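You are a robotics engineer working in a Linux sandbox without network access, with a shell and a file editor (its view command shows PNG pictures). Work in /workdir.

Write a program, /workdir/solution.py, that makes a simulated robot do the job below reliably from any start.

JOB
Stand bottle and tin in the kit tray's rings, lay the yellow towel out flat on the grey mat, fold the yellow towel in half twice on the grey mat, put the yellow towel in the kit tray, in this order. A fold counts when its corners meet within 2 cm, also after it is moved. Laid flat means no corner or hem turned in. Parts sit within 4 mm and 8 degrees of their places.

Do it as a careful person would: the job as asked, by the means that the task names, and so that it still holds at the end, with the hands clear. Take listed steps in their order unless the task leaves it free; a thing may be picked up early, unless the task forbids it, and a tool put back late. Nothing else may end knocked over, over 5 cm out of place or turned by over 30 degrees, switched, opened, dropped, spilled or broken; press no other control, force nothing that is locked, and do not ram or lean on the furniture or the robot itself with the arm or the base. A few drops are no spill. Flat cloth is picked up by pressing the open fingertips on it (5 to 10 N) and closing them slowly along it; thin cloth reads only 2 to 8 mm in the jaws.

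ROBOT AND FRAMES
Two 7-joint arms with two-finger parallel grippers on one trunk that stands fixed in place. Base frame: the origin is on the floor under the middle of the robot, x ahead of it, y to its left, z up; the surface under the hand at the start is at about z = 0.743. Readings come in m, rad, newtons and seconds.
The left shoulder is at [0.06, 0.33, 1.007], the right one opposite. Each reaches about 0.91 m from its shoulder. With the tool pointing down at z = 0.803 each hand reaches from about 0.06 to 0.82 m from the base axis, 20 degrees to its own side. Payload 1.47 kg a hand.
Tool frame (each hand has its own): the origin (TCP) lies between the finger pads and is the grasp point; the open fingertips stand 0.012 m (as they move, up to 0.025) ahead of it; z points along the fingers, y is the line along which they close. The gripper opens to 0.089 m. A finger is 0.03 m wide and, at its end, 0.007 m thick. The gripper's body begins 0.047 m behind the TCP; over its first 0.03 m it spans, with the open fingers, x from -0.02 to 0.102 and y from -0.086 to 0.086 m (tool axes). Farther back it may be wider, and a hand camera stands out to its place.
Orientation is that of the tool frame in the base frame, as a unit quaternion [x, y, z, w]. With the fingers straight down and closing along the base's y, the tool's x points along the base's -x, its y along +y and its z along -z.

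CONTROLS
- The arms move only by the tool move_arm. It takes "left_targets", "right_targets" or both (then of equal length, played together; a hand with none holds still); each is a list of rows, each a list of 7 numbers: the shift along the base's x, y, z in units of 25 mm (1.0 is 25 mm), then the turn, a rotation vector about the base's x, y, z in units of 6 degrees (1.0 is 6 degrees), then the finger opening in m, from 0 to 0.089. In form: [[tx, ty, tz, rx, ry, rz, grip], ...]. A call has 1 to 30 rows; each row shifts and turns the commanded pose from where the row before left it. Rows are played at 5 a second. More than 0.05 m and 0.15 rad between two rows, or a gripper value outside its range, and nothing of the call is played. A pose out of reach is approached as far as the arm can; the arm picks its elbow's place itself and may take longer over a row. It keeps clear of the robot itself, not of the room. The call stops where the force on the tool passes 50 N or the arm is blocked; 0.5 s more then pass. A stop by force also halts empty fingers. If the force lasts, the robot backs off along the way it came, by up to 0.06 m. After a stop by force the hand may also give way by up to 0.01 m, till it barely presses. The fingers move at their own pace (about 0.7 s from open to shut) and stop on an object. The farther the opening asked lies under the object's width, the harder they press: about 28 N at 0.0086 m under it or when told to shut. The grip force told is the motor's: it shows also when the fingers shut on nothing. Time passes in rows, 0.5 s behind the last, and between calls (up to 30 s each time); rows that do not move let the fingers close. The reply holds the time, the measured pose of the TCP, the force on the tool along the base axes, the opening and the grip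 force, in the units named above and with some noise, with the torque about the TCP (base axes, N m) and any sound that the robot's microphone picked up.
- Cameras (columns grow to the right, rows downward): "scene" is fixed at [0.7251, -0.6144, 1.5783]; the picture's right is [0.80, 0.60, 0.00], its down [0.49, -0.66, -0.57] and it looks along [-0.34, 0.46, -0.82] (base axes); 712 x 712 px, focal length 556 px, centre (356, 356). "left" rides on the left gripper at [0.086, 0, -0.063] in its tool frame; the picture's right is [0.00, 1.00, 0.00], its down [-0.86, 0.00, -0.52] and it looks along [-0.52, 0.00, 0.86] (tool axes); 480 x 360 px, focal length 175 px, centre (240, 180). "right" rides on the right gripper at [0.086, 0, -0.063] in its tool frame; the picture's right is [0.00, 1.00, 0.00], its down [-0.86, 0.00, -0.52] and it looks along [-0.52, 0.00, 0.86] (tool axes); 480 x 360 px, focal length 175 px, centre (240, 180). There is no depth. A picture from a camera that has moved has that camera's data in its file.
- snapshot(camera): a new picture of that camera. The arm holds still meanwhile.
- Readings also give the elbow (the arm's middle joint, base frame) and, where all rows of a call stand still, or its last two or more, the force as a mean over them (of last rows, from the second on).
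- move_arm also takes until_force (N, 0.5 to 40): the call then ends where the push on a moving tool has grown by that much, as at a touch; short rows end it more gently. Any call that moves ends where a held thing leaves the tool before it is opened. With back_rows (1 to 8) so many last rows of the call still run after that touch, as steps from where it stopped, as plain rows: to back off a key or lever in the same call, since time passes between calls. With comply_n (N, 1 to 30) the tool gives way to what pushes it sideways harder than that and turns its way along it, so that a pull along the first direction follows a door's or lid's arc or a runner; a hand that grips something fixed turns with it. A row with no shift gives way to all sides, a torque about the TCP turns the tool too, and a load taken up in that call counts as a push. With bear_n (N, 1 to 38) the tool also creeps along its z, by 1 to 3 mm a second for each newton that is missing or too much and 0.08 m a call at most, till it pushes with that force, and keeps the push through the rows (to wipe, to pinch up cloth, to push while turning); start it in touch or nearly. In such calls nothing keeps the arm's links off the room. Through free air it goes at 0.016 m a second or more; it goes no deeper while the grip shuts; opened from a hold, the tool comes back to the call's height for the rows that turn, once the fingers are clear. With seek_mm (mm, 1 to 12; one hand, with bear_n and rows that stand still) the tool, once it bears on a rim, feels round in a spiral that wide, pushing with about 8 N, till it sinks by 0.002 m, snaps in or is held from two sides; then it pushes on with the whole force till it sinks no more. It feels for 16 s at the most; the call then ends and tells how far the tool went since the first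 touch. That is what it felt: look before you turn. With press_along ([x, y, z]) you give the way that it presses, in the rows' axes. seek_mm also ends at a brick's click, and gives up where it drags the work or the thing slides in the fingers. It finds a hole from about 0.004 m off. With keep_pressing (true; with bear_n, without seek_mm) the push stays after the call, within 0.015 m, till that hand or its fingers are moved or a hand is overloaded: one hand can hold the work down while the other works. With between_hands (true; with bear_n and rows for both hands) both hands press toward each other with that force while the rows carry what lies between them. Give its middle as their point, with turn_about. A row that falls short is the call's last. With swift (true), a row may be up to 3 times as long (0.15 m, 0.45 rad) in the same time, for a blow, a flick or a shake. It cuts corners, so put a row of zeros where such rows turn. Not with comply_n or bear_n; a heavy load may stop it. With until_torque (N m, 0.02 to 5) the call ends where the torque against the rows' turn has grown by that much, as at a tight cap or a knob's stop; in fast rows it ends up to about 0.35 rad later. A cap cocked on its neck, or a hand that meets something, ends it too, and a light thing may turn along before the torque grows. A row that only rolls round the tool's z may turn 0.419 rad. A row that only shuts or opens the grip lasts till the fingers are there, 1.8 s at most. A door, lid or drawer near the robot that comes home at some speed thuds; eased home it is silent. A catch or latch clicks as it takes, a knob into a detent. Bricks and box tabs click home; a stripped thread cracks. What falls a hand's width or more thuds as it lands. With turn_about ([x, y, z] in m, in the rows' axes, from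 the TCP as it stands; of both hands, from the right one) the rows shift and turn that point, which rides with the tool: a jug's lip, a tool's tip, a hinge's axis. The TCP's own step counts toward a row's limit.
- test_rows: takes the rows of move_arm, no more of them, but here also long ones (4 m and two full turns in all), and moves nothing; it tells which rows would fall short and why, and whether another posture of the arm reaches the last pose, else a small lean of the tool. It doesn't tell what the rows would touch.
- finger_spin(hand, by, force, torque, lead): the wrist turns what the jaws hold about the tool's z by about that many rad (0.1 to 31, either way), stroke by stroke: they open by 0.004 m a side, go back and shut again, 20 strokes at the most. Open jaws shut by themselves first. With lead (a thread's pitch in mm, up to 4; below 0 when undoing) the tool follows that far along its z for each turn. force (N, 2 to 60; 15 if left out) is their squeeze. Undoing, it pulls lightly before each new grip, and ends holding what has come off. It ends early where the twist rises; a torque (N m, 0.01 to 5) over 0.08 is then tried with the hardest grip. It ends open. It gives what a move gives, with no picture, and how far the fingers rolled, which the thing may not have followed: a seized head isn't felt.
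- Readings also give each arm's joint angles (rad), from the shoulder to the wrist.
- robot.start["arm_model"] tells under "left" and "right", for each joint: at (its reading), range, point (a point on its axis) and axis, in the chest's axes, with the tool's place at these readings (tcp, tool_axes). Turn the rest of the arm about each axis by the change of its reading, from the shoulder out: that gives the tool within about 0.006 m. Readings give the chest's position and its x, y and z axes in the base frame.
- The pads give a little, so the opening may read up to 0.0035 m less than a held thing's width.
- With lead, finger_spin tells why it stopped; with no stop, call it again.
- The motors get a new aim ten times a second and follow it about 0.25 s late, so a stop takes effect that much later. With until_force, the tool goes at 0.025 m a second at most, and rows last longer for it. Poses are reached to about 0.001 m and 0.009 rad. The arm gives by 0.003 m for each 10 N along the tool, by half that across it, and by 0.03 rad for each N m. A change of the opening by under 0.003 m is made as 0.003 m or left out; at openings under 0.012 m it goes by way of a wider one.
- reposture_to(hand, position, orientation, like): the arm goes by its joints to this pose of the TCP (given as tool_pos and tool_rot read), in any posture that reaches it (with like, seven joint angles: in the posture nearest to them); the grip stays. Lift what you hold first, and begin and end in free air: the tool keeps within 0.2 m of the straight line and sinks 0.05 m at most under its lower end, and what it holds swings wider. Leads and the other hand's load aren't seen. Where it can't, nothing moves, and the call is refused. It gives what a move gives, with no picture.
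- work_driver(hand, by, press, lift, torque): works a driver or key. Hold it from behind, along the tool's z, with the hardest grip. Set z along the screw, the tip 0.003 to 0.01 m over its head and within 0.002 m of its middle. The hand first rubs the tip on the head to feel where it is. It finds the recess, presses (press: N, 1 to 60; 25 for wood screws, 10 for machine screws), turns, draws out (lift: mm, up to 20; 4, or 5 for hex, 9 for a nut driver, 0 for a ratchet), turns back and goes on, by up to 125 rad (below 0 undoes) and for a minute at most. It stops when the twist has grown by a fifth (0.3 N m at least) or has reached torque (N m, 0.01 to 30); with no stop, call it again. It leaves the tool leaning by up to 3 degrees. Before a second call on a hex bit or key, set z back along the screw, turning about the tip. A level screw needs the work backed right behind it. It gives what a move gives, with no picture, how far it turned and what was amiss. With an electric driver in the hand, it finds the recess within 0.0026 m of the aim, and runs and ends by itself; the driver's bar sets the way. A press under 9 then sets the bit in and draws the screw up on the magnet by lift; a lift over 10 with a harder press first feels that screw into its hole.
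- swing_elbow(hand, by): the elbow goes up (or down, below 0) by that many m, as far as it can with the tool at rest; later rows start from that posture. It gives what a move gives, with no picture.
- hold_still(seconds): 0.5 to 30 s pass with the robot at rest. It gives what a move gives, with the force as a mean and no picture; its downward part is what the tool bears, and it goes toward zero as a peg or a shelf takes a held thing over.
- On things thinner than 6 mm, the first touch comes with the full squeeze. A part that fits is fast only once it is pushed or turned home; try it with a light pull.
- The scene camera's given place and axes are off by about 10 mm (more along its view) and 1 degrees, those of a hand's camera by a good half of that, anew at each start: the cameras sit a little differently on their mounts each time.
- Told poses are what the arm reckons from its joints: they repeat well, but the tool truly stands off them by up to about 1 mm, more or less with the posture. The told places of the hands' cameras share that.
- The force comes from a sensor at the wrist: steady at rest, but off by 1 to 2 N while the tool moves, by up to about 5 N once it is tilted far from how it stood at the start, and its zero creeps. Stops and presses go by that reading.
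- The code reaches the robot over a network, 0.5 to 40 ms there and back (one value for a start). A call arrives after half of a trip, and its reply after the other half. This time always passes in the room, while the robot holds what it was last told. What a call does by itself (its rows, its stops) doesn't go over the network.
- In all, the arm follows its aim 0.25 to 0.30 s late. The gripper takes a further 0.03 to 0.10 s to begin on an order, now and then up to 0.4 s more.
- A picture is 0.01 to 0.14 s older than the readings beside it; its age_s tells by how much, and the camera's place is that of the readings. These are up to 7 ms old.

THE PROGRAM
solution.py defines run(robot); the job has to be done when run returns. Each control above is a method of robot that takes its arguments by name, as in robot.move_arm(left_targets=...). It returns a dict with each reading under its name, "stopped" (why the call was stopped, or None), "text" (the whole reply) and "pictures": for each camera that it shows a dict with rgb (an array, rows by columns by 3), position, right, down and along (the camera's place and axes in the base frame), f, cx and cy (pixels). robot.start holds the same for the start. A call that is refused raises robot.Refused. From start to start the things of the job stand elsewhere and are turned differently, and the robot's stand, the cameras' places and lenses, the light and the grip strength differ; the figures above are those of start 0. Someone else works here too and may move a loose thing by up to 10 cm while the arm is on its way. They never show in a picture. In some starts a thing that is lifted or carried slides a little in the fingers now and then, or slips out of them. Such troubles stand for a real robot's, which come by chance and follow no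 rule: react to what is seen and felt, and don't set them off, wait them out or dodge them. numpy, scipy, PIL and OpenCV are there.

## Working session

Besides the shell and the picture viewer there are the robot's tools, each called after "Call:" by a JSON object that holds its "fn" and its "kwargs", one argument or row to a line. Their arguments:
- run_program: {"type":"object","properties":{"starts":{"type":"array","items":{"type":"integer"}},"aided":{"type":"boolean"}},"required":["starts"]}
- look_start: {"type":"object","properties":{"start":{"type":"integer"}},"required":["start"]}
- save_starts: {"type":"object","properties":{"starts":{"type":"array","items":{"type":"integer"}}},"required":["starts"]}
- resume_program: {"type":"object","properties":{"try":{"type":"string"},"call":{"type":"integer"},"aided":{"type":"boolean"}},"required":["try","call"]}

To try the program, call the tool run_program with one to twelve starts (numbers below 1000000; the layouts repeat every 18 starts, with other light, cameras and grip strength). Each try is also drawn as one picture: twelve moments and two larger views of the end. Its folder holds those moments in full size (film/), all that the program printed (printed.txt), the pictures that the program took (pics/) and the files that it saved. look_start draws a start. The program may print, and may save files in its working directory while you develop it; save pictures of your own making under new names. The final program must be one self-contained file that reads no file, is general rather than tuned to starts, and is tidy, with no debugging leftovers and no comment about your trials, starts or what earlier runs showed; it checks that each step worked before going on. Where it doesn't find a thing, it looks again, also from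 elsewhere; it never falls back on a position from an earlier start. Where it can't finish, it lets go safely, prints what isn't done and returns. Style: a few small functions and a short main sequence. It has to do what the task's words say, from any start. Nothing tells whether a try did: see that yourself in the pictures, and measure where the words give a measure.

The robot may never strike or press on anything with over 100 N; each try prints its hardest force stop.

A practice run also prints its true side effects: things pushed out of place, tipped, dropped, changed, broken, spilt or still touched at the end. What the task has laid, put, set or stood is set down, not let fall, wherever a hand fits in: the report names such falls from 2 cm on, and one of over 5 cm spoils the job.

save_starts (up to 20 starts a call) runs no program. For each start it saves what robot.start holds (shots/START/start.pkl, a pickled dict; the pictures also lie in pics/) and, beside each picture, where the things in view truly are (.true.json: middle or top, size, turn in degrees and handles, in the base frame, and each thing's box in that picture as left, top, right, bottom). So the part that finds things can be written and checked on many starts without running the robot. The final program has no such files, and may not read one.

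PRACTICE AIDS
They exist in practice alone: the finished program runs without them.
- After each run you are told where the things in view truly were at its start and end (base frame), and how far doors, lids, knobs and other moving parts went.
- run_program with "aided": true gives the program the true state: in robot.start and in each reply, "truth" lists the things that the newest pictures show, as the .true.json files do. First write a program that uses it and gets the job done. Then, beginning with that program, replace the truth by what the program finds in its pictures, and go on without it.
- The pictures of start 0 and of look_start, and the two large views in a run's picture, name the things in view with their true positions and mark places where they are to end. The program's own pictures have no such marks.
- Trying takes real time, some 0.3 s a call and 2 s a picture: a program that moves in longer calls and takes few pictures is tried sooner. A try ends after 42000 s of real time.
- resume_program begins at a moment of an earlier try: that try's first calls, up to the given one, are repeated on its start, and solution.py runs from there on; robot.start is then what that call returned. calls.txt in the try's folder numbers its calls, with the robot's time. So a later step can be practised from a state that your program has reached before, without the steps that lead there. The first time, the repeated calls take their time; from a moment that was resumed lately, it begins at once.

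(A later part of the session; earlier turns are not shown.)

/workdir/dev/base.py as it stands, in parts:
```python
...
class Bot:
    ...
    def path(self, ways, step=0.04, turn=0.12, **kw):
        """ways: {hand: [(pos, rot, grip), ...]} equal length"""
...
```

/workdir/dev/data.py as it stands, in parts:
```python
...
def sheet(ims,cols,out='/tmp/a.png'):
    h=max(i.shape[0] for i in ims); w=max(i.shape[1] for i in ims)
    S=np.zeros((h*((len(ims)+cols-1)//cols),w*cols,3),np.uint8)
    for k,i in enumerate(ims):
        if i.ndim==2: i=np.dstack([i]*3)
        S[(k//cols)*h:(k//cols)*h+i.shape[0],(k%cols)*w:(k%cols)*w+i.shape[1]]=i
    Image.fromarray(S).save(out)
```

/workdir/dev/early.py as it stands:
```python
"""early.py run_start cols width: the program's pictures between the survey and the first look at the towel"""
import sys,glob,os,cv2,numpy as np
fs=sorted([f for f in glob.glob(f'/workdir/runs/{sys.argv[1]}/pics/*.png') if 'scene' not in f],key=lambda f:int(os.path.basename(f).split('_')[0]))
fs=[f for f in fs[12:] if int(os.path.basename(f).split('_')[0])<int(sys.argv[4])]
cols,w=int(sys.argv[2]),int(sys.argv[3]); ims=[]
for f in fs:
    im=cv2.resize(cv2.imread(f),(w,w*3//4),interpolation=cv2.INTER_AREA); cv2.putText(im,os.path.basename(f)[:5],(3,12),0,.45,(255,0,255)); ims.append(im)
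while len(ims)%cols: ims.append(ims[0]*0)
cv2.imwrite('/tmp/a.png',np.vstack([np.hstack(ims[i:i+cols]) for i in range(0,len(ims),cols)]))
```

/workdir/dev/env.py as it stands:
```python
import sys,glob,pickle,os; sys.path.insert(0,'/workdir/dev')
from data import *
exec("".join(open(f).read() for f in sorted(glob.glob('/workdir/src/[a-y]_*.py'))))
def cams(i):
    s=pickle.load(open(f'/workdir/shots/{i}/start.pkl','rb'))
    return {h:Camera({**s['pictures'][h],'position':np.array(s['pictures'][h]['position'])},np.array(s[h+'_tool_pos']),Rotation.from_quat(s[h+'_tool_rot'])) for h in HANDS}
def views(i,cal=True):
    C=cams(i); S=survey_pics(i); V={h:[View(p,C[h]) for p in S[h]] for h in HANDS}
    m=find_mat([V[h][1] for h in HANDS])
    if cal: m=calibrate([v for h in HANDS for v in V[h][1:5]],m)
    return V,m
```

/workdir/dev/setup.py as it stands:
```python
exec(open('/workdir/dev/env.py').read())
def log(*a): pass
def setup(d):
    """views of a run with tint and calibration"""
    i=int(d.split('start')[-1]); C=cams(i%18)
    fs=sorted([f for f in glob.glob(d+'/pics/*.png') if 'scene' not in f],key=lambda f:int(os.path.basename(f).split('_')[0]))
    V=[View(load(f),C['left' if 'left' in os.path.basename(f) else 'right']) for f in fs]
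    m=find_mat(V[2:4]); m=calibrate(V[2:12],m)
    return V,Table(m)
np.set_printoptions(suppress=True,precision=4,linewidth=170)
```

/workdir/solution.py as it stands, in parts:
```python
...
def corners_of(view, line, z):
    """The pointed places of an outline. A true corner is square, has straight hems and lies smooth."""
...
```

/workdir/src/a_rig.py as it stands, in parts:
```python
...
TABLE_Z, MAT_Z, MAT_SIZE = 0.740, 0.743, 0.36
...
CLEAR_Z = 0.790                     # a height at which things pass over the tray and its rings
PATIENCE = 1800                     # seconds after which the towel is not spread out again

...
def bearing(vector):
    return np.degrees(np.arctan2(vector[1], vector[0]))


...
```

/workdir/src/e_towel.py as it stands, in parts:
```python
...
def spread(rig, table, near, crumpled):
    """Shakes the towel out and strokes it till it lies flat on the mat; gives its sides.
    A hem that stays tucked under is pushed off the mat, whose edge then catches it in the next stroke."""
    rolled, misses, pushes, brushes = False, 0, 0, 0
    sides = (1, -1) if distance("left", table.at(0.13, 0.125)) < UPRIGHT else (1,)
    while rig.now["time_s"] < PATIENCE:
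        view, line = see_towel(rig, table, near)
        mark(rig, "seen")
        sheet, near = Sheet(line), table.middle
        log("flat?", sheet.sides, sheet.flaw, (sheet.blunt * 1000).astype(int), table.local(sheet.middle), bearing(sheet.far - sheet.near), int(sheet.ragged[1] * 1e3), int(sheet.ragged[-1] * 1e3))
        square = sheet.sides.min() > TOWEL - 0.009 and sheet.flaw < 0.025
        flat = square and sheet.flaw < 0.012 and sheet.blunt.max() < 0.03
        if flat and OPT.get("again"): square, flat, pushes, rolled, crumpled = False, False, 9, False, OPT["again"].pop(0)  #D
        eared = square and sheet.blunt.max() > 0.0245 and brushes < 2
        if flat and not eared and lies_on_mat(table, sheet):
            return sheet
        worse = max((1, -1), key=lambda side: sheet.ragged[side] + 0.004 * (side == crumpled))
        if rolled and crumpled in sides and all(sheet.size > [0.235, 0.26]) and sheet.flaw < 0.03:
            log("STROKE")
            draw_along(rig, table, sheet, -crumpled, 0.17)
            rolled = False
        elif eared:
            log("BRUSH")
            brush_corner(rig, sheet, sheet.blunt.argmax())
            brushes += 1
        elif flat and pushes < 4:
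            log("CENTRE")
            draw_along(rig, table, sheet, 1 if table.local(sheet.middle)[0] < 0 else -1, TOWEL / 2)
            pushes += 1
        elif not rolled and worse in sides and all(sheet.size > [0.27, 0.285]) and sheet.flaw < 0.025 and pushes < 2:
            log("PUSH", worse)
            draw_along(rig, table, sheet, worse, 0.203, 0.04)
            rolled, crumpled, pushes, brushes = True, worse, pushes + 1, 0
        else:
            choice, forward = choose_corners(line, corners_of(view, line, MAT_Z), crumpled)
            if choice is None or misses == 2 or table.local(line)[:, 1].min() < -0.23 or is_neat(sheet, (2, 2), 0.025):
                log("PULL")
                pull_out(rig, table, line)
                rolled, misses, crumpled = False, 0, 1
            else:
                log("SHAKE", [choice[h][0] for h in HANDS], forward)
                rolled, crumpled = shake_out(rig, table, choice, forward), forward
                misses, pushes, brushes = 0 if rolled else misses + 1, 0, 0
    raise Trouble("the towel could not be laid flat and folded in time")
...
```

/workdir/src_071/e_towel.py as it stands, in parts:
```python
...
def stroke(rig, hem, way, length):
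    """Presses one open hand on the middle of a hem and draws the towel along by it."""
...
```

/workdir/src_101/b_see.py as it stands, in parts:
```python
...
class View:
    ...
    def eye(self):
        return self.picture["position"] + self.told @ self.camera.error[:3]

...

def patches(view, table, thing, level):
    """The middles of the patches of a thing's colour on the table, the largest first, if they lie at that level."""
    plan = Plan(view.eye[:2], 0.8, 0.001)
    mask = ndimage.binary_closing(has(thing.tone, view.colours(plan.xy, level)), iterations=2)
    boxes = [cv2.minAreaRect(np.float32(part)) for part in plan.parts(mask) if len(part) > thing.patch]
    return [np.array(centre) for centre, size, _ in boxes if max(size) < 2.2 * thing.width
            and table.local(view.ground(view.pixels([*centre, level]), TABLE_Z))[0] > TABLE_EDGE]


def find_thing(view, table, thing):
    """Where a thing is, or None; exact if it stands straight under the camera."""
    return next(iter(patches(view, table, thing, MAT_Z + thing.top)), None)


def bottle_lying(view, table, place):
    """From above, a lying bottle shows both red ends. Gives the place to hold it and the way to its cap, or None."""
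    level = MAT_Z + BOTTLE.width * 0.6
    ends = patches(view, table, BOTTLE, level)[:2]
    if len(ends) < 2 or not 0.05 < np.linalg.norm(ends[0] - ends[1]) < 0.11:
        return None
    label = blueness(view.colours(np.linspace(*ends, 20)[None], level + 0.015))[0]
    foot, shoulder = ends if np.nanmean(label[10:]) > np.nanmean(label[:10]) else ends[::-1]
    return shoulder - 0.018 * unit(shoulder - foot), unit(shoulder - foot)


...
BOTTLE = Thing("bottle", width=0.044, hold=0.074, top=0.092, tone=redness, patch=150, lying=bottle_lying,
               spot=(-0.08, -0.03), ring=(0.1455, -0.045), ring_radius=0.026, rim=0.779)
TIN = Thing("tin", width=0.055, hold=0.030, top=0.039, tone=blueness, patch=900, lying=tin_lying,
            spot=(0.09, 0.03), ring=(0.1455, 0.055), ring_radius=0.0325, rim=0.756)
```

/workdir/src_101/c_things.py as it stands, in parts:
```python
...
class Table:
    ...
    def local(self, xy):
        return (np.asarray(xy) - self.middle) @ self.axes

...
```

```bash
cd /workdir; python3 - <<'E'
p='/workdir/src/e_towel.py'; s=open(p).read()
a='''        elif not rolled and worse in sides and all(sheet.size > [0.27, 0.285]) and sheet.flaw < 0.025 and pushes < 2:
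'''
b='''        elif tucked and not rolled and worse in sides and pushes < 2:
'''
assert a in s; s=s.replace(a,b)
a='''        flat = square and sheet.flaw < 0.012 and sheet.blunt.max() < 0.03
'''
b='''        tucked = not square and all(sheet.size > [0.27, 0.285]) and sheet.flaw < 0.025
'''+a
assert a in s; s=s.replace(a,b)
a='''corners_of(view, line, MAT_Z), crumpled)
'''
b='''corners_of(view, line, MAT_Z), worse if square else crumpled)
'''
assert a in s; s=s.replace(a,b)
a='''    A hem that stays tucked under is pushed off the mat, whose edge then catches it in the next stroke."""
'''
b='''    A hem that stays tucked under is pushed off the mat, whose edge then catches it in the next stroke.
    A corner that stays turned in comes out when the towel hangs by the other hem."""
'''
assert a in s; s=s.replace(a,b)
open(p,'w').write(s)
p='/workdir/src/a_rig.py'; s=open(p).read()
s=s.replace("PATIENCE = 1800 ","PATIENCE = 2400 "); open(p,'w').write(s)
E
python3 dev/final.py; diff sol_101.py solution.py; awk 'length>120' solution.py; python3 -m pyflakes solution.py 2>/dev/null; cat /tmp/t2.py | head -30; timeout 300 python3 /tmp/t2.py 2>&1 | tail -8
```

```text
[] 1235
24c24
< PATIENCE = 1800                     # seconds after which the towel is not spread out again
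---
> PATIENCE = 2400                     # seconds after which the towel is not spread out again
121c121
<             if stopped and not ("left the tool" in stopped and max(self.grip[h] for h in ways) < 0.03):
---
>             if stopped and not ("left the tool" in stopped and max(goal[h][6] for h in ways) < 0.03):
1077c1077,1078
<     A hem that stays tucked under is pushed off the mat, whose edge then catches it in the next stroke."""
---
>     A hem that stays tucked under is pushed off the mat, whose edge then catches it in the next stroke.
>     A corner that stays turned in comes out when the towel hangs by the other hem."""
1083a1085
>         tucked = not square and all(sheet.size > [0.27, 0.285]) and sheet.flaw < 0.025
1098c1100
<         elif not rolled and worse in sides and all(sheet.size > [0.27, 0.285]) and sheet.flaw < 0.025 and pushes < 2:
---
>         elif tucked and not rolled and worse in sides and pushes < 2:
1102c1104
<             choice, forward = choose_corners(line, corners_of(view, line, MAT_Z), crumpled)
---
>             choice, forward = choose_corners(line, corners_of(view, line, MAT_Z), worse if square else crumpled)
import sys,os; sys.path.insert(0,'/workdir/dev'); os.chdir('/tmp')
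from mock import *
exec(open('/workdir/solution.py').read())
mat=(.495,.055)
m=Mock(9,mat); rig=Rig(m); T=Table(np.array([*mat,0.])); T.tray=np.array([mat[0]-.047,mat[1]-.318,0]); T.obstacles=np.array([[9.,9]])
m.poly=(np.array([0,0]),np.array([.149,.149])); print(spread(rig,T,T.middle,0).sides)
calls=[]
for n in 'draw_along brush_corner pull_out shake_out'.split():
    def w(f,n):
        def g(*a):
            calls.append(n); r=f(*a)
            if len(calls)>5: m.poly=(np.array([0,0]),np.array([.149,.149]))
            return r
        return g
    globals()[n]=w(globals()[n],n)
for poly in ((np.array([0.007,0]),np.array([.142,.149])),(np.array([0.05,0]),np.array([.149,.149]))):
    m.poly=poly; calls.clear(); spread(rig,T,T.middle,1); print(calls)
rig.go('left',pose([.5,.2,1.0],grip=0)); rig.go('right',pose([.5,-.2,1.0],grip=0)); withdraw(rig,*HANDS); print(rig.pos('left'))
[0.29764447 0.298      0.29758054 0.29800001]
['draw_along', 'draw_along', 'draw_along', 'draw_along', 'shake_out', 'draw_along']
['draw_along', 'draw_along', 'draw_along', 'draw_along', 'shake_out', 'draw_along']
[0.5   0.2   0.895]
```

```bash
cd /workdir; cp solution.py sol_106.py; rm -rf src_106; cp -r src src_106
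```

```text
(no output)
```

Call:
{"fn": "run_program", "kwargs": {
  "starts": [138,139,140,141,142,143,144,145,146,147,148,149]
}}

```text
start 138: the program ran to its end; ended at 1089 s after 639 calls; force stops 0; side effects: none; picture: runs/106_start138/film.png
truly, at the start (base frame, m): polish bottle middle [0.717, 0.183, 0.801], turned 164.0 degrees; wax tin middle [0.698, 0.354, 0.76], turned 144.0 degrees; yellow towel middle [0.529, 0.176, 0.76], its own corners [[0.486, 0.283, 0.741], [0.521, 0.201, 0.741], [0.41, 0.086, 0.744], [0.65, 0.162, 0.741]], 33% lying open; grey mat top [0.545, -0.095, 0.743], turned -90.0 degrees; kit tray top [0.498, -0.413, 0.744], turned -90.0 degrees; kit tray middle [0.531, -0.413, 0.757], turned -90.0 degrees
truly, at the end (base frame, m): polish bottle middle [0.645, -0.458, 0.805], turned 164.0 degrees; wax tin middle [0.644, -0.357, 0.764], turned 145.0 degrees; yellow towel middle [0.498, -0.411, 0.748], its own corners [[0.427, -0.342, 0.752], [0.431, -0.344, 0.745], [0.429, -0.341, 0.746], [0.44, -0.347, 0.758]], 25% lying open; grey mat top [0.545, -0.095, 0.743], turned -90.0 degrees; kit tray top [0.498, -0.413, 0.744], turned -90.0 degrees; kit tray middle [0.531, -0.413, 0.757], turned -90.0 degrees

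start 139: the program ran to its end; ended at 481 s after 295 calls; force stops 0; side effects: none; picture: runs/106_start139/film.png
truly, at the start (base frame, m): polish bottle middle [0.902, 0.147, 0.801], turned -110.0 degrees; wax tin middle [0.752, 0.169, 0.76], turned -151.0 degrees; yellow towel middle [0.511, 0.231, 0.756], its own corners [[0.504, 0.349, 0.789], [0.527, 0.265, 0.741], [0.372, 0.21, 0.732], [0.567, 0.102, 0.742]], 33% lying open; grey mat top [0.595, -0.095, 0.743], turned -90.0 degrees; kit tray top [0.548, -0.413, 0.744], turned -90.0 degrees; kit tray middle [0.581, -0.413, 0.757], turned -90.0 degrees
truly, at the end (base frame, m): polish bottle middle [0.695, -0.458, 0.805], turned -116.0 degrees; wax tin middle [0.695, -0.358, 0.764], turned -145.0 degrees; yellow towel middle [0.548, -0.413, 0.748], its own corners [[0.478, -0.343, 0.746], [0.483, -0.341, 0.747], [0.479, -0.343, 0.748], [0.479, -0.348, 0.745]], 25% lying open; grey mat top [0.595, -0.095, 0.743], turned -90.0 degrees; kit tray top [0.548, -0.413, 0.744], turned -90.0 degrees; kit tray middle [0.581, -0.413, 0.757], turned -90.0 degrees

start 140: the program ran to its end; ended at 430 s after 277 calls; force stops 0; side effects: none; picture: runs/106_start140/film.png
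truly, at the start (base frame, m): polish bottle middle [0.532, 0.326, 0.801], turned -108.0 degrees; wax tin middle [0.679, 0.166, 0.76], turned -47.0 degrees; yellow towel middle [0.368, 0.257, 0.757], its own corners [[0.331, 0.376, 0.743], [0.381, 0.284, 0.741], [0.254, 0.172, 0.741], [0.443, 0.156, 0.741]], 29% lying open; grey mat top [0.445, -0.095, 0.743], turned -90.0 degrees; kit tray top [0.398, -0.413, 0.744], turned -90.0 degrees; kit tray middle [0.431, -0.413, 0.757], turned -90.0 degrees
truly, at the end (base frame, m): polish bottle middle [0.544, -0.458, 0.805], turned -108.0 degrees; wax tin middle [0.544, -0.359, 0.764], turned -48.0 degrees; yellow towel middle [0.397, -0.415, 0.748], its own corners [[0.324, -0.345, 0.749], [0.327, -0.35, 0.745], [0.328, -0.346, 0.746], [0.325, -0.344, 0.748]], 26% lying open; grey mat top [0.445, -0.095, 0.743], turned -90.0 degrees; kit tray top [0.398, -0.413, 0.744], turned -90.0 degrees; kit tray middle [0.431, -0.413, 0.757], turned -90.0 degrees

start 141: the program ran to its end; ended at 565 s after 339 calls; force stops 0; side effects: none; picture: runs/106_start141/film.png
truly, at the start (base frame, m): polish bottle middle [0.575, 0.135, 0.801], turned -19.0 degrees; wax tin middle [0.62, 0.282, 0.76], turned -37.0 degrees; yellow towel middle [0.358, 0.142, 0.757], its own corners [[0.362, 0.266, 0.748], [0.37, 0.173, 0.741], [0.221, 0.093, 0.747], [0.45, 0.086, 0.741]], 31% lying open; grey mat top [0.445, -0.145, 0.743], turned -90.0 degrees; kit tray top [0.398, -0.463, 0.744], turned -90.0 degrees; kit tray middle [0.431, -0.463, 0.757], turned -90.0 degrees
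truly, at the end (base frame, m): polish bottle middle [0.544, -0.506, 0.805], turned -19.0 degrees; wax tin middle [0.544, -0.408, 0.764], turned -37.0 degrees; yellow towel middle [0.397, -0.463, 0.748], its own corners [[0.328, -0.392, 0.75], [0.326, -0.396, 0.745], [0.326, -0.392, 0.747], [0.328, -0.39, 0.748]], 25% lying open; grey mat top [0.445, -0.145, 0.743], turned -90.0 degrees; kit tray top [0.398, -0.463, 0.744], turned -90.0 degrees; kit tray middle [0.431, -0.463, 0.757], turned -90.0 degrees

start 142: the program ran to its end; ended at 644 s after 393 calls; force stops 0; side effects: none; picture: runs/106_start142/film.png
truly, at the start (base frame, m): polish bottle middle [0.725, 0.194, 0.801], turned -86.0 degrees; wax tin middle [0.66, 0.272, 0.76], turned -86.0 degrees; yellow towel middle [0.373, 0.253, 0.757], its own corners [[0.332, 0.378, 0.752], [0.376, 0.296, 0.741], [0.257, 0.159, 0.758], [0.469, 0.231, 0.742]], 33% lying open; grey mat top [0.445, -0.045, 0.743], turned -90.0 degrees; kit tray top [0.398, -0.363, 0.744], turned -90.0 degrees; kit tray middle [0.43, -0.363, 0.757], turned -90.0 degrees
truly, at the end (base frame, m): polish bottle middle [0.537, -0.405, 0.805], turned -79.0 degrees; wax tin middle [0.54, -0.307, 0.764], turned -78.0 degrees; yellow towel middle [0.39, -0.364, 0.748], its own corners [[0.317, -0.292, 0.747], [0.322, -0.293, 0.749], [0.317, -0.301, 0.745], [0.32, -0.294, 0.746]], 26% lying open; grey mat top [0.445, -0.045, 0.743], turned -90.0 degrees; kit tray top [0.393, -0.361, 0.744], turned -90.0 degrees; kit tray middle [0.426, -0.361, 0.757], turned -90.0 degrees

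start 143: the program ran to its end; ended at 619 s after 382 calls; force stops 0; side effects: none; picture: runs/106_start143/film.png
truly, at the start (base frame, m): polish bottle middle [0.719, 0.126, 0.801], turned 88.0 degrees; wax tin middle [0.582, 0.261, 0.76], turned -32.0 degrees; yellow towel middle [0.407, 0.225, 0.756], its own corners [[0.384, 0.348, 0.741], [0.406, 0.247, 0.741], [0.276, 0.139, 0.734], [0.525, 0.157, 0.742]], 37% lying open; grey mat top [0.495, -0.095, 0.743], turned -90.0 degrees; kit tray top [0.448, -0.413, 0.744], turned -90.0 degrees; kit tray middle [0.481, -0.413, 0.757], turned -90.0 degrees
truly, at the end (base frame, m): polish bottle middle [0.594, -0.457, 0.805], turned -107.0 degrees; wax tin middle [0.593, -0.357, 0.764], turned -34.0 degrees; yellow towel middle [0.446, -0.412, 0.748], its own corners [[0.375, -0.343, 0.749], [0.376, -0.346, 0.745], [0.375, -0.341, 0.746], [0.376, -0.342, 0.748]], 25% lying open; grey mat top [0.495, -0.095, 0.743], turned -90.0 degrees; kit tray top [0.448, -0.413, 0.744], turned -90.0 degrees; kit tray middle [0.481, -0.413, 0.757], turned -90.0 degrees

start 144: the program ran to its end; ended at 451 s after 325 calls; force stops 0; side effects: none; picture: runs/106_start144/film.png
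truly, at the start (base frame, m): polish bottle middle [0.681, 0.111, 0.801], turned -45.0 degrees; wax tin middle [0.585, 0.234, 0.76], turned -76.0 degrees; yellow towel middle [0.304, 0.205, 0.758], its own corners [[0.215, 0.309, 0.759], [0.288, 0.253, 0.741], [0.276, 0.049, 0.744], [0.428, 0.167, 0.741]], 32% lying open; grey mat top [0.395, -0.095, 0.743], turned -90.0 degrees; kit tray top [0.348, -0.413, 0.744], turned -90.0 degrees; kit tray middle [0.381, -0.413, 0.757], turned -90.0 degrees
truly, at the end (base frame, m): polish bottle middle [0.234, -0.125, 0.765], turned -89.0 degrees; wax tin middle [0.493, -0.359, 0.764], turned -84.0 degrees; yellow towel middle [0.304, 0.205, 0.758], its own corners [[0.215, 0.309, 0.759], [0.288, 0.253, 0.741], [0.276, 0.049, 0.744], [0.428, 0.167, 0.741]], 32% lying open; grey mat top [0.395, -0.095, 0.743], turned -90.0 degrees; kit tray top [0.348, -0.413, 0.744], turned -90.0 degrees; kit tray middle [0.381, -0.413, 0.757], turned -90.0 degrees
Stopped, as the bottle is not in its ring: bottle and tin are not both in their rings; the towel is not spread, folded and packed

start 145: the program ran to its end; ended at 428 s after 275 calls; force stops 0; side effects: none; picture: runs/106_start145/film.png
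truly, at the start (base frame, m): polish bottle middle [0.513, 0.303, 0.801], turned 85.0 degrees; wax tin middle [0.767, 0.144, 0.76], turned -64.0 degrees; yellow towel middle [0.395, 0.305, 0.756], its own corners [[0.327, 0.399, 0.751], [0.398, 0.33, 0.741], [0.296, 0.213, 0.741], [0.468, 0.221, 0.741]], 26% lying open; grey mat top [0.445, -0.045, 0.743], turned -90.0 degrees; kit tray top [0.398, -0.363, 0.744], turned -90.0 degrees; kit tray middle [0.43, -0.363, 0.757], turned -90.0 degrees
truly, at the end (base frame, m): polish bottle middle [0.544, -0.409, 0.805], turned 86.0 degrees; wax tin middle [0.544, -0.309, 0.764], turned -56.0 degrees; yellow towel middle [0.399, -0.365, 0.748], its own corners [[0.329, -0.292, 0.75], [0.332, -0.297, 0.745], [0.332, -0.294, 0.746], [0.329, -0.292, 0.748]], 27% lying open; grey mat top [0.445, -0.045, 0.743], turned -90.0 degrees; kit tray top [0.398, -0.363, 0.744], turned -90.0 degrees; kit tray middle [0.431, -0.363, 0.757], turned -90.0 degrees

start 146: the program ran to its end; ended at 482 s after 306 calls; force stops 0; side effects: none; picture: runs/106_start146/film.png
truly, at the start (base frame, m): polish bottle middle [0.691, 0.236, 0.801], turned 76.0 degrees; wax tin middle [0.814, 0.286, 0.76], turned 43.0 degrees; yellow towel middle [0.453, 0.32, 0.755], its own corners [[0.362, 0.393, 0.741], [0.436, 0.34, 0.741], [0.409, 0.172, 0.764], [0.578, 0.328, 0.745]], 35% lying open; grey mat top [0.545, 0.005, 0.743], turned -90.0 degrees; kit tray top [0.498, -0.313, 0.744], turned -90.0 degrees; kit tray middle [0.53, -0.313, 0.757], turned -90.0 degrees
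truly, at the end (base frame, m): polish bottle middle [0.644, -0.358, 0.805], turned -42.0 degrees; wax tin middle [0.643, -0.258, 0.764], turned 46.0 degrees; yellow towel middle [0.497, -0.314, 0.747], its own corners [[0.427, -0.242, 0.75], [0.43, -0.246, 0.745], [0.43, -0.244, 0.746], [0.428, -0.241, 0.748]], 26% lying open; grey mat top [0.545, 0.005, 0.743], turned -90.0 degrees; kit tray top [0.498, -0.313, 0.744], turned -90.0 degrees; kit tray middle [0.531, -0.313, 0.757], turned -90.0 degrees

start 147: the program ran to its end; ended at 628 s after 381 calls; force stops 0; side effects: none; picture: runs/106_start147/film.png
truly, at the start (base frame, m): polish bottle middle [0.846, -0.016, 0.801], turned 137.0 degrees; wax tin middle [0.715, 0.279, 0.76], turned -62.0 degrees; yellow towel middle [0.551, 0.187, 0.758], its own corners [[0.512, 0.303, 0.741], [0.544, 0.19, 0.741], [0.454, 0.096, 0.741], [0.655, 0.164, 0.741]], 31% lying open; grey mat top [0.595, -0.145, 0.743], turned -90.0 degrees; kit tray top [0.548, -0.463, 0.744], turned -90.0 degrees; kit tray middle [0.581, -0.463, 0.757], turned -90.0 degrees
truly, at the end (base frame, m): polish bottle middle [0.695, -0.507, 0.805], turned 138.0 degrees; wax tin middle [0.694, -0.406, 0.764], turned -62.0 degrees; yellow towel middle [0.547, -0.462, 0.748], its own corners [[0.475, -0.392, 0.748], [0.477, -0.395, 0.745], [0.48, -0.39, 0.745], [0.476, -0.389, 0.747]], 25% lying open; grey mat top [0.595, -0.145, 0.743], turned -90.0 degrees; kit tray top [0.548, -0.463, 0.744], turned -90.0 degrees; kit tray middle [0.581, -0.463, 0.757], turned -90.0 degrees

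start 148: the program ran to its end; ended at 829 s after 495 calls; force stops 0; side effects: none; picture: runs/106_start148/film.png
truly, at the start (base frame, m): polish bottle middle [0.745, 0.207, 0.801], turned 35.0 degrees; wax tin middle [0.651, 0.274, 0.76], turned -24.0 degrees; yellow towel middle [0.459, 0.233, 0.76], its own corners [[0.39, 0.332, 0.745], [0.451, 0.253, 0.741], [0.365, 0.117, 0.745], [0.566, 0.243, 0.741]], 32% lying open; grey mat top [0.545, -0.045, 0.743], turned -90.0 degrees; kit tray top [0.498, -0.363, 0.744], turned -90.0 degrees; kit tray middle [0.531, -0.363, 0.757], turned -90.0 degrees
truly, at the end (base frame, m): polish bottle middle [0.644, -0.406, 0.805], turned 36.0 degrees; wax tin middle [0.644, -0.306, 0.764], turned -24.0 degrees; yellow towel middle [0.497, -0.363, 0.748], its own corners [[0.424, -0.3, 0.746], [0.429, -0.292, 0.745], [0.427, -0.291, 0.754], [0.433, -0.292, 0.754]], 26% lying open; grey mat top [0.545, -0.045, 0.743], turned -90.0 degrees; kit tray top [0.498, -0.363, 0.744], turned -90.0 degrees; kit tray middle [0.531, -0.363, 0.757], turned -90.0 degrees

start 149: the program ran to its end; ended at 429 s after 285 calls; force stops 0; side effects: none; picture: runs/106_start149/film.png
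truly, at the start (base frame, m): polish bottle middle [0.609, 0.13, 0.801], turned -66.0 degrees; wax tin middle [0.717, 0.163, 0.76], turned -120.0 degrees; yellow towel middle [0.346, 0.161, 0.757], its own corners [[0.287, 0.253, 0.748], [0.345, 0.186, 0.741], [0.261, 0.137, 0.741], [0.45, 0.163, 0.742]], 26% lying open; grey mat top [0.395, -0.095, 0.743], turned -90.0 degrees; kit tray top [0.348, -0.413, 0.744], turned -90.0 degrees; kit tray middle [0.381, -0.413, 0.757], turned -90.0 degrees
truly, at the end (base frame, m): polish bottle middle [0.494, -0.459, 0.805], turned -59.0 degrees; wax tin middle [0.493, -0.36, 0.764], turned -124.0 degrees; yellow towel middle [0.347, -0.416, 0.748], its own corners [[0.276, -0.344, 0.749], [0.28, -0.348, 0.745], [0.279, -0.344, 0.746], [0.278, -0.346, 0.748]], 26% lying open; grey mat top [0.395, -0.095, 0.743], turned -90.0 degrees; kit tray top [0.348, -0.413, 0.744], turned -90.0 degrees; kit tray middle [0.381, -0.413, 0.757], turned -90.0 degrees
```

```bash
cd /workdir; cmp solution.py sol_106.py && echo same; ls runs/106_start144/pics/*.png | wc -l; python3 dev/early.py 106_start144 9 200 260; cp /tmp/a.png /tmp/b.png; awk '$2>100 {printf "%s:%s%s ", $1,$2,substr($4,1,1)} END{print ""}' runs/106_start144/calls.txt
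```

```text
same
70
67:102.2r 68:103.0m 69:103.1s 70:104.8r 71:105.6m 72:108.0r 73:109.7m 74:109.7s 75:111.3r 76:112.2m 77:112.2s 78:113.7r 79:114.4m 80:118.6m 81:120.2m 82:123.8m 83:125.7m 84:127.7m 85:128.9m 86:131.1r 87:131.9m 88:134.2r 89:134.9m 90:135.0s 91:137.1r 92:138.6m 93:138.7s 94:140.0r 95:140.8m 96:144.9m 97:146.5m 98:147.9m 99:149.5m 100:151.7r 101:152.5m 102:152.5s 103:154.9r 104:155.7m 105:155.7s 106:157.6r 107:158.3m 108:158.4s 109:159.8r 110:160.6m 111:164.8m 112:166.6m 113:168.4m 114:171.3m 115:173.3m 116:175.3m 117:177.4r 118:178.2m 119:178.2s 120:179.5r 121:180.3m 122:180.3s 123:181.7r 124:182.4m 125:186.6m 126:188.2m 127:188.2s 128:191.8m 129:191.9s 130:193.3m 131:196.2m 132:198.2m 133:199.9m 134:201.3r 135:202.1m 136:202.2s 137:203.9r 138:204.6m 139:204.7s 140:206.2r 141:207.0m 142:207.1s 143:207.9r 144:208.7m 145:208.7s 146:211.5r 147:212.3m 148:212.3s 149:213.8r 150:214.6m 151:214.6s 152:216.4r 153:217.2m 154:221.3m 155:223.2m 156:224.5m 157:225.9m 158:227.7r 159:228.5m 160:228.5s 161:231.3r 162:232.1m 163:232.2s 164:233.7r 165:234.4m 166:234.5s 167:236.2r 168:237.0m 169:241.2m 170:243.0m 171:244.6m 172:246.0m 173:247.8r 174:248.6m 175:248.6s 176:251.4r 177:252.2m 178:252.2s 179:253.7r 180:254.5m 181:254.5s 182:256.3r 183:257.1m 184:261.3m 185:263.1m 186:264.4m 187:265.8m 188:267.8r 189:268.6m 190:268.6s 191:271.4r 192:272.2m 193:272.2s 194:273.7r 195:274.5m 196:274.5s 197:276.3r 198:277.1m 199:281.2m 200:283.0m 201:284.4m 202:285.8m 203:287.6r 204:288.4m 205:288.4s 206:291.2r 207:292.0m 208:292.1s 209:293.6r 210:294.3m 211:294.4s 212:296.1r 213:296.9m 214:301.1m 215:303.1m 216:304.7m 217:306.1m 218:308.0r 219:308.8m 220:308.8s 221:311.6r 222:312.4m 223:312.4s 224:313.9r 225:314.7m 226:314.7s 227:316.5r 228:317.3m 229:321.5m 230:323.2m 231:324.6m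 232:326.0m 233:327.8r 234:328.6m 235:328.6s 236:331.4r 237:332.2m 238:332.3s 239:333.8r 240:334.6m 241:334.6s 242:336.4r 243:337.1m 244:341.3m 245:343.1m 246:344.5m 247:345.9m 248:347.7r 249:348.4m 250:348.5s 251:351.3r 252:352.1m 253:352.1s 254:353.6r 255:354.4m 256:354.4s 257:356.2r 258:357.0m 259:361.2m 260:363.0m 261:364.4m 262:365.7m 263:367.5r 264:368.3m 265:368.4s 266:371.2r 267:371.9m 268:372.0s 269:373.5r 270:374.3m 271:374.3s 272:376.0r 273:376.8m 274:381.0m 275:383.0m 276:384.4m 277:385.8m 278:387.5r 279:388.3m 280:388.4s 281:391.2r 282:391.9m 283:392.0s 284:393.5r 285:394.3m 286:394.3s 287:396.1r 288:396.9m 289:401.1m 290:402.9m 291:404.2m 292:405.6m 293:407.4r 294:408.2m 295:408.2s 296:411.0r 297:411.8m 298:411.9s 299:413.3r 300:414.3m 301:414.3s 302:416.1r 303:416.9m 304:421.1m 305:422.9m 306:424.2m 307:425.6m 308:427.4r 309:428.2m 310:428.2s 311:431.0r 312:431.8m 313:431.8s 314:433.3r 315:434.1m 316:434.1s 317:435.9r 318:436.6m 319:440.9m 320:442.6m 321:444.0m 322:445.4m 323:446.4m 324:449.1r 325:450.7m 
```

View /tmp/b.png

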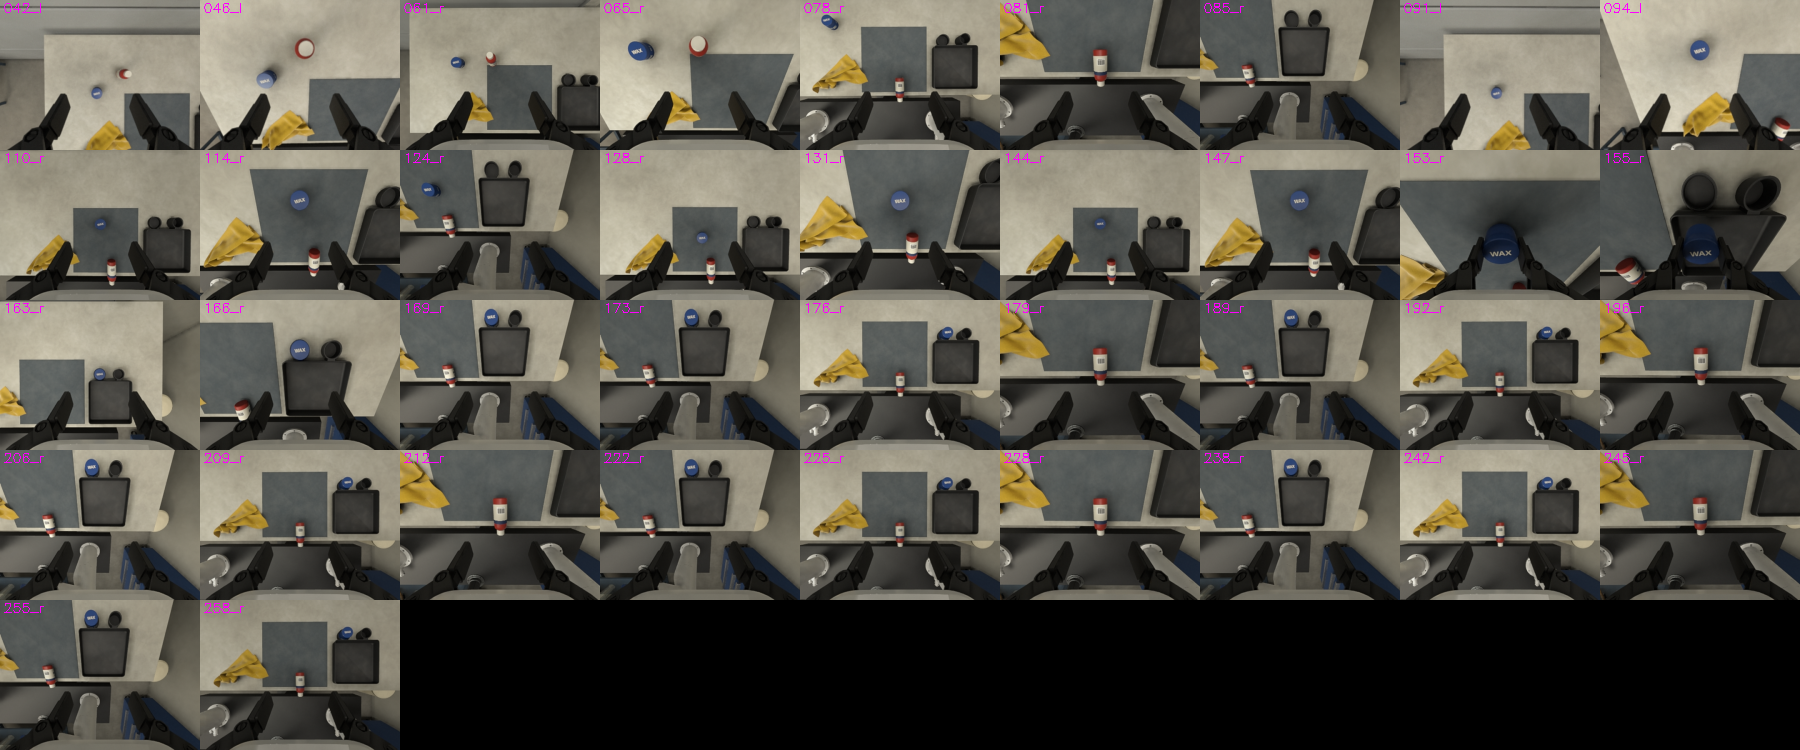

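```bash
cd /workdir; python3 dev/flats.py 106 138,139,140,141,142,143,145,146,147,148,149 | cut -c1-220; cat > dev/falls.py <<'E'
"""falls.py glob: the close looks at a lying bottle or tin"""
exec(open('/workdir/dev/setup.py').read())
from multiprocessing import Pool
def one(d):
    try: V,T=setup(d)
    except Exception as e: return []
    out=[]; last=None
    for v in V[12:]:
        if abs(v.eye[2]-1.0)<0.012:
            for th in (BOTTLE,TIN):
                p=find_thing(v,T,th)
                if p is not None and np.linalg.norm(p-v.eye[:2])<0.015:
                    try: l=th.lying(v,T,p)
                    except Exception: l=None
                    if l: out.append((d[14:],os.path.basename(v.picture['file'])[:5],th.name,T.local(l[0]).round(3).tolist(),int(bearing(l[1])),v.picture['file']))
    return out
ds=sorted(d for g in sys.argv[1:] for d in glob.glob(f'/workdir/runs/{g}_start*'))
with Pool(6) as P: R=sum(P.map(one,ds),[])
print(len(ds),'runs')
for r in R: print(*r[:5])
pickle.dump(R,open('/tmp/falls.pkl','wb'))
E
nproc; timeout 560 python3 dev/falls.py 094 099 100 101 105 106
```

```text
138 631 [302 299 295 292] f8 b[24 24 20 20] m165 | 650 [301 149 300 149] f6 | 678 [152 146 153 153] f9 | 694 [154 149 154 153] f6
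139 270 [296 299 297 299] f7 b[21 20 18 20] m159 | 290 [300 149 297 149] f6 | 319 [149 148 153 151] f6 | 336 [154 152 154 149] f6
140 250 [297 297 297 299] f3 b[20 21 20 21] m159 | 270 [297 147 297 150] f5 | 297 [152 146 153 152] f5 | 314 [154 152 156 153] f6
141 316 [301 299 294 299] f6 b[19 19 18 21] m161 | 335 [298 150 298 150] f6 | 364 [154 147 150 153] f7 | 381 [153 151 153 149] f4
142 374 [301 296 295 297] f5 b[21 21 19 19] m162 | 393 [298 149 298 149] f4 | 422 [154 149 154 151] f5 | 438 [156 151 152 151] f6
143 362 [302 297 293 300] f5 b[19 18 18 19] m162 | 381 [299 147 298 151] f5 | 410 [153 147 151 149] f8 | 427 [155 150 150 150] f7
145 249 [294 297 299 297] f5 b[21 19 20 19] m158 | 269 [297 149 297 149] f5 | 296 [153 148 153 151] f5 | 313 [153 149 153 150] f6
146 280 [295 297 300 297] f8 b[19 24 17 19] m158 | 300 [298 151 298 145] f8 | 329 [153 149 154 149] f4 | 346 [154 153 155 150] f4
147 362 [298 301 300 295] f4 b[21 19 19 21] m160 | 381 [298 149 298 151] f4 | 410 [154 149 153 149] f5 | 427 [154 151 154 154] f4
148 482 [300 300 293 296] f6 b[19 23 19 20] m164 | 501 [298 152 295 144] f8 | 529 [153 149 153 149] f4 | 546 [154 152 154 152] f4
149 257 [295 299 296 296] f5 b[20 17 21 19] m158 | 277 [298 147 298 150] f6 | 307 [156 148 150 148] f8 | 324 [152 147 154 153] f5
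2
72 runs
094_start56 068_r bottle [-0.053, -0.042] -124
094_start60 070_l bottle [0.113, 0.146] -130
094_start60 098_r bottle [0.022, 0.074] -108
100_start82 065_r bottle [-0.026, -0.072] -100
100_start84 065_r bottle [-0.034, -0.072] -92
100_start86 072_r bottle [0.002, 0.139] -119
101_start96 150_r bottle [-0.077, -0.122] -89
106_start143 166_r bottle [-0.076, -0.122] -88
106_start146 067_l bottle [0.07, 0.145] -133
106_start146 089_r bottle [-0.08, -0.03] -90
```

View /tmp/a.png

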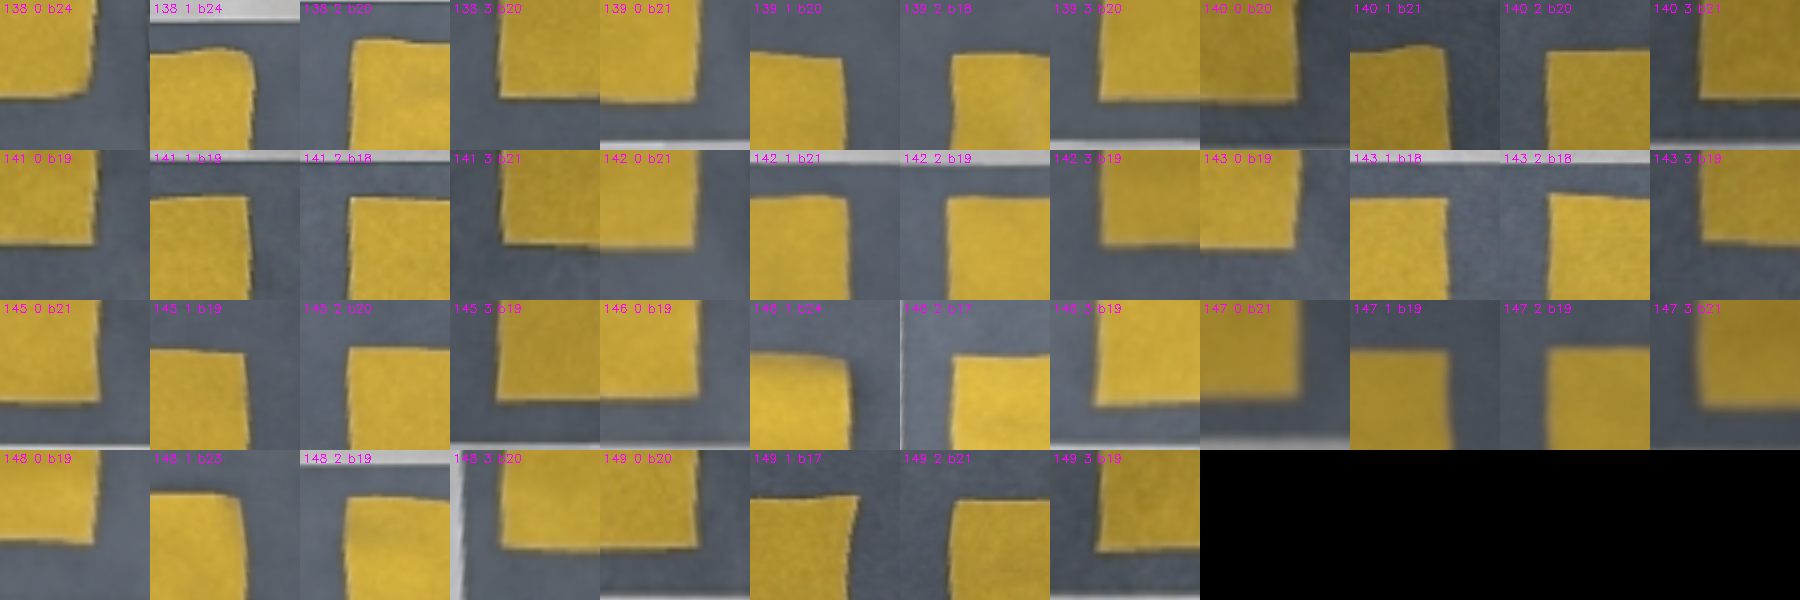

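```bash
cd /workdir; awk '$2>50 && $2<103 {printf "%s:%s%s ", $1,$2,substr($4,1,1)} END{print ""}' runs/106_start144/calls.txt; grep -n "log(\|#D" src/c_things.py src/b_see.py | cut -c1-190; python3 - <<'E'
p='/workdir/src/b_see.py'; s=open(p).read()
a=s[s.index('def patches('):s.index('    if len(ends) < 2')]
print(a)
E
```

```text
33:51.2r 34:52.0m 35:52.0s 36:53.6r 37:54.4m 38:54.4s 39:56.2r 40:57.0m 41:61.2m 42:63.2m 43:65.6m 44:67.8m 45:69.1m 46:71.9r 47:73.5m 48:76.0r 49:76.8m 50:76.8s 51:78.5r 52:79.3m 53:79.3s 54:81.0r 55:81.8m 56:86.0m 57:87.5m 58:91.3m 59:93.5m 60:94.9m 61:96.4r 62:97.2m 63:97.2s 64:98.7r 65:99.5m 66:99.6s 67:102.2r 
src/c_things.py:45:            log("tray", table.tray, tray_truth(rig))
src/c_things.py:109:                log("located", thing.name, hand, place, lying, true_place(rig, thing))
src/c_things.py:123:        log("  gripped", rig.gap(hand), true_place(rig, thing))
src/c_things.py:135:    log("  carried", holds(rig, hand, thing), true_place(rig, thing))
src/c_things.py:143:    log("  lowered", rig.pos(hand) - target[:3])
src/c_things.py:193:        log("  tipped", tip, pitch, true_place(rig, thing))
src/c_things.py:229:        log("  sought", true_place(rig, thing), tray_truth(rig))
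src/c_things.py:246:        log("  slid", slid, gripped.sum())
src/b_see.py:214:    log("ring", place, np.mean(np.abs(fit.fun) < 1.0) * found.mean())
src/b_see.py:256:    log("  seam", seam[6:12].max(), seam[26:32].max(), letters[6:19].sum(), letters[19:32].sum())
def patches(view, table, thing, level):
    """The middles of the patches of a thing's colour on the table, the largest first, if they lie at that level."""
    plan = Plan(view.eye[:2], 0.8, 0.001)
    mask = ndimage.binary_closing(has(thing.tone, view.colours(plan.xy, level)), iterations=2)
    boxes = [cv2.minAreaRect(np.float32(part)) for part in plan.parts(mask) if len(part) > thing.patch]
    return [np.array(centre) for centre, size, _ in boxes if max(size) < 2.2 * thing.width
            and table.local(view.ground(view.pixels([*centre, level]), TABLE_Z))[0] > TABLE_EDGE]


def find_thing(view, table, thing):
    """Where a thing is, or None; exact if it stands straight under the camera."""
    return next(iter(patches(view, table, thing, MAT_Z + thing.top)), None)


def bottle_lying(view, table, place):
    """From above, a lying bottle shows both red ends. Gives the place to hold it and the way to its cap, or None."""
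    level = MAT_Z + BOTTLE.width * 0.6
    ends = patches(view, table, BOTTLE, level)[:2]
```

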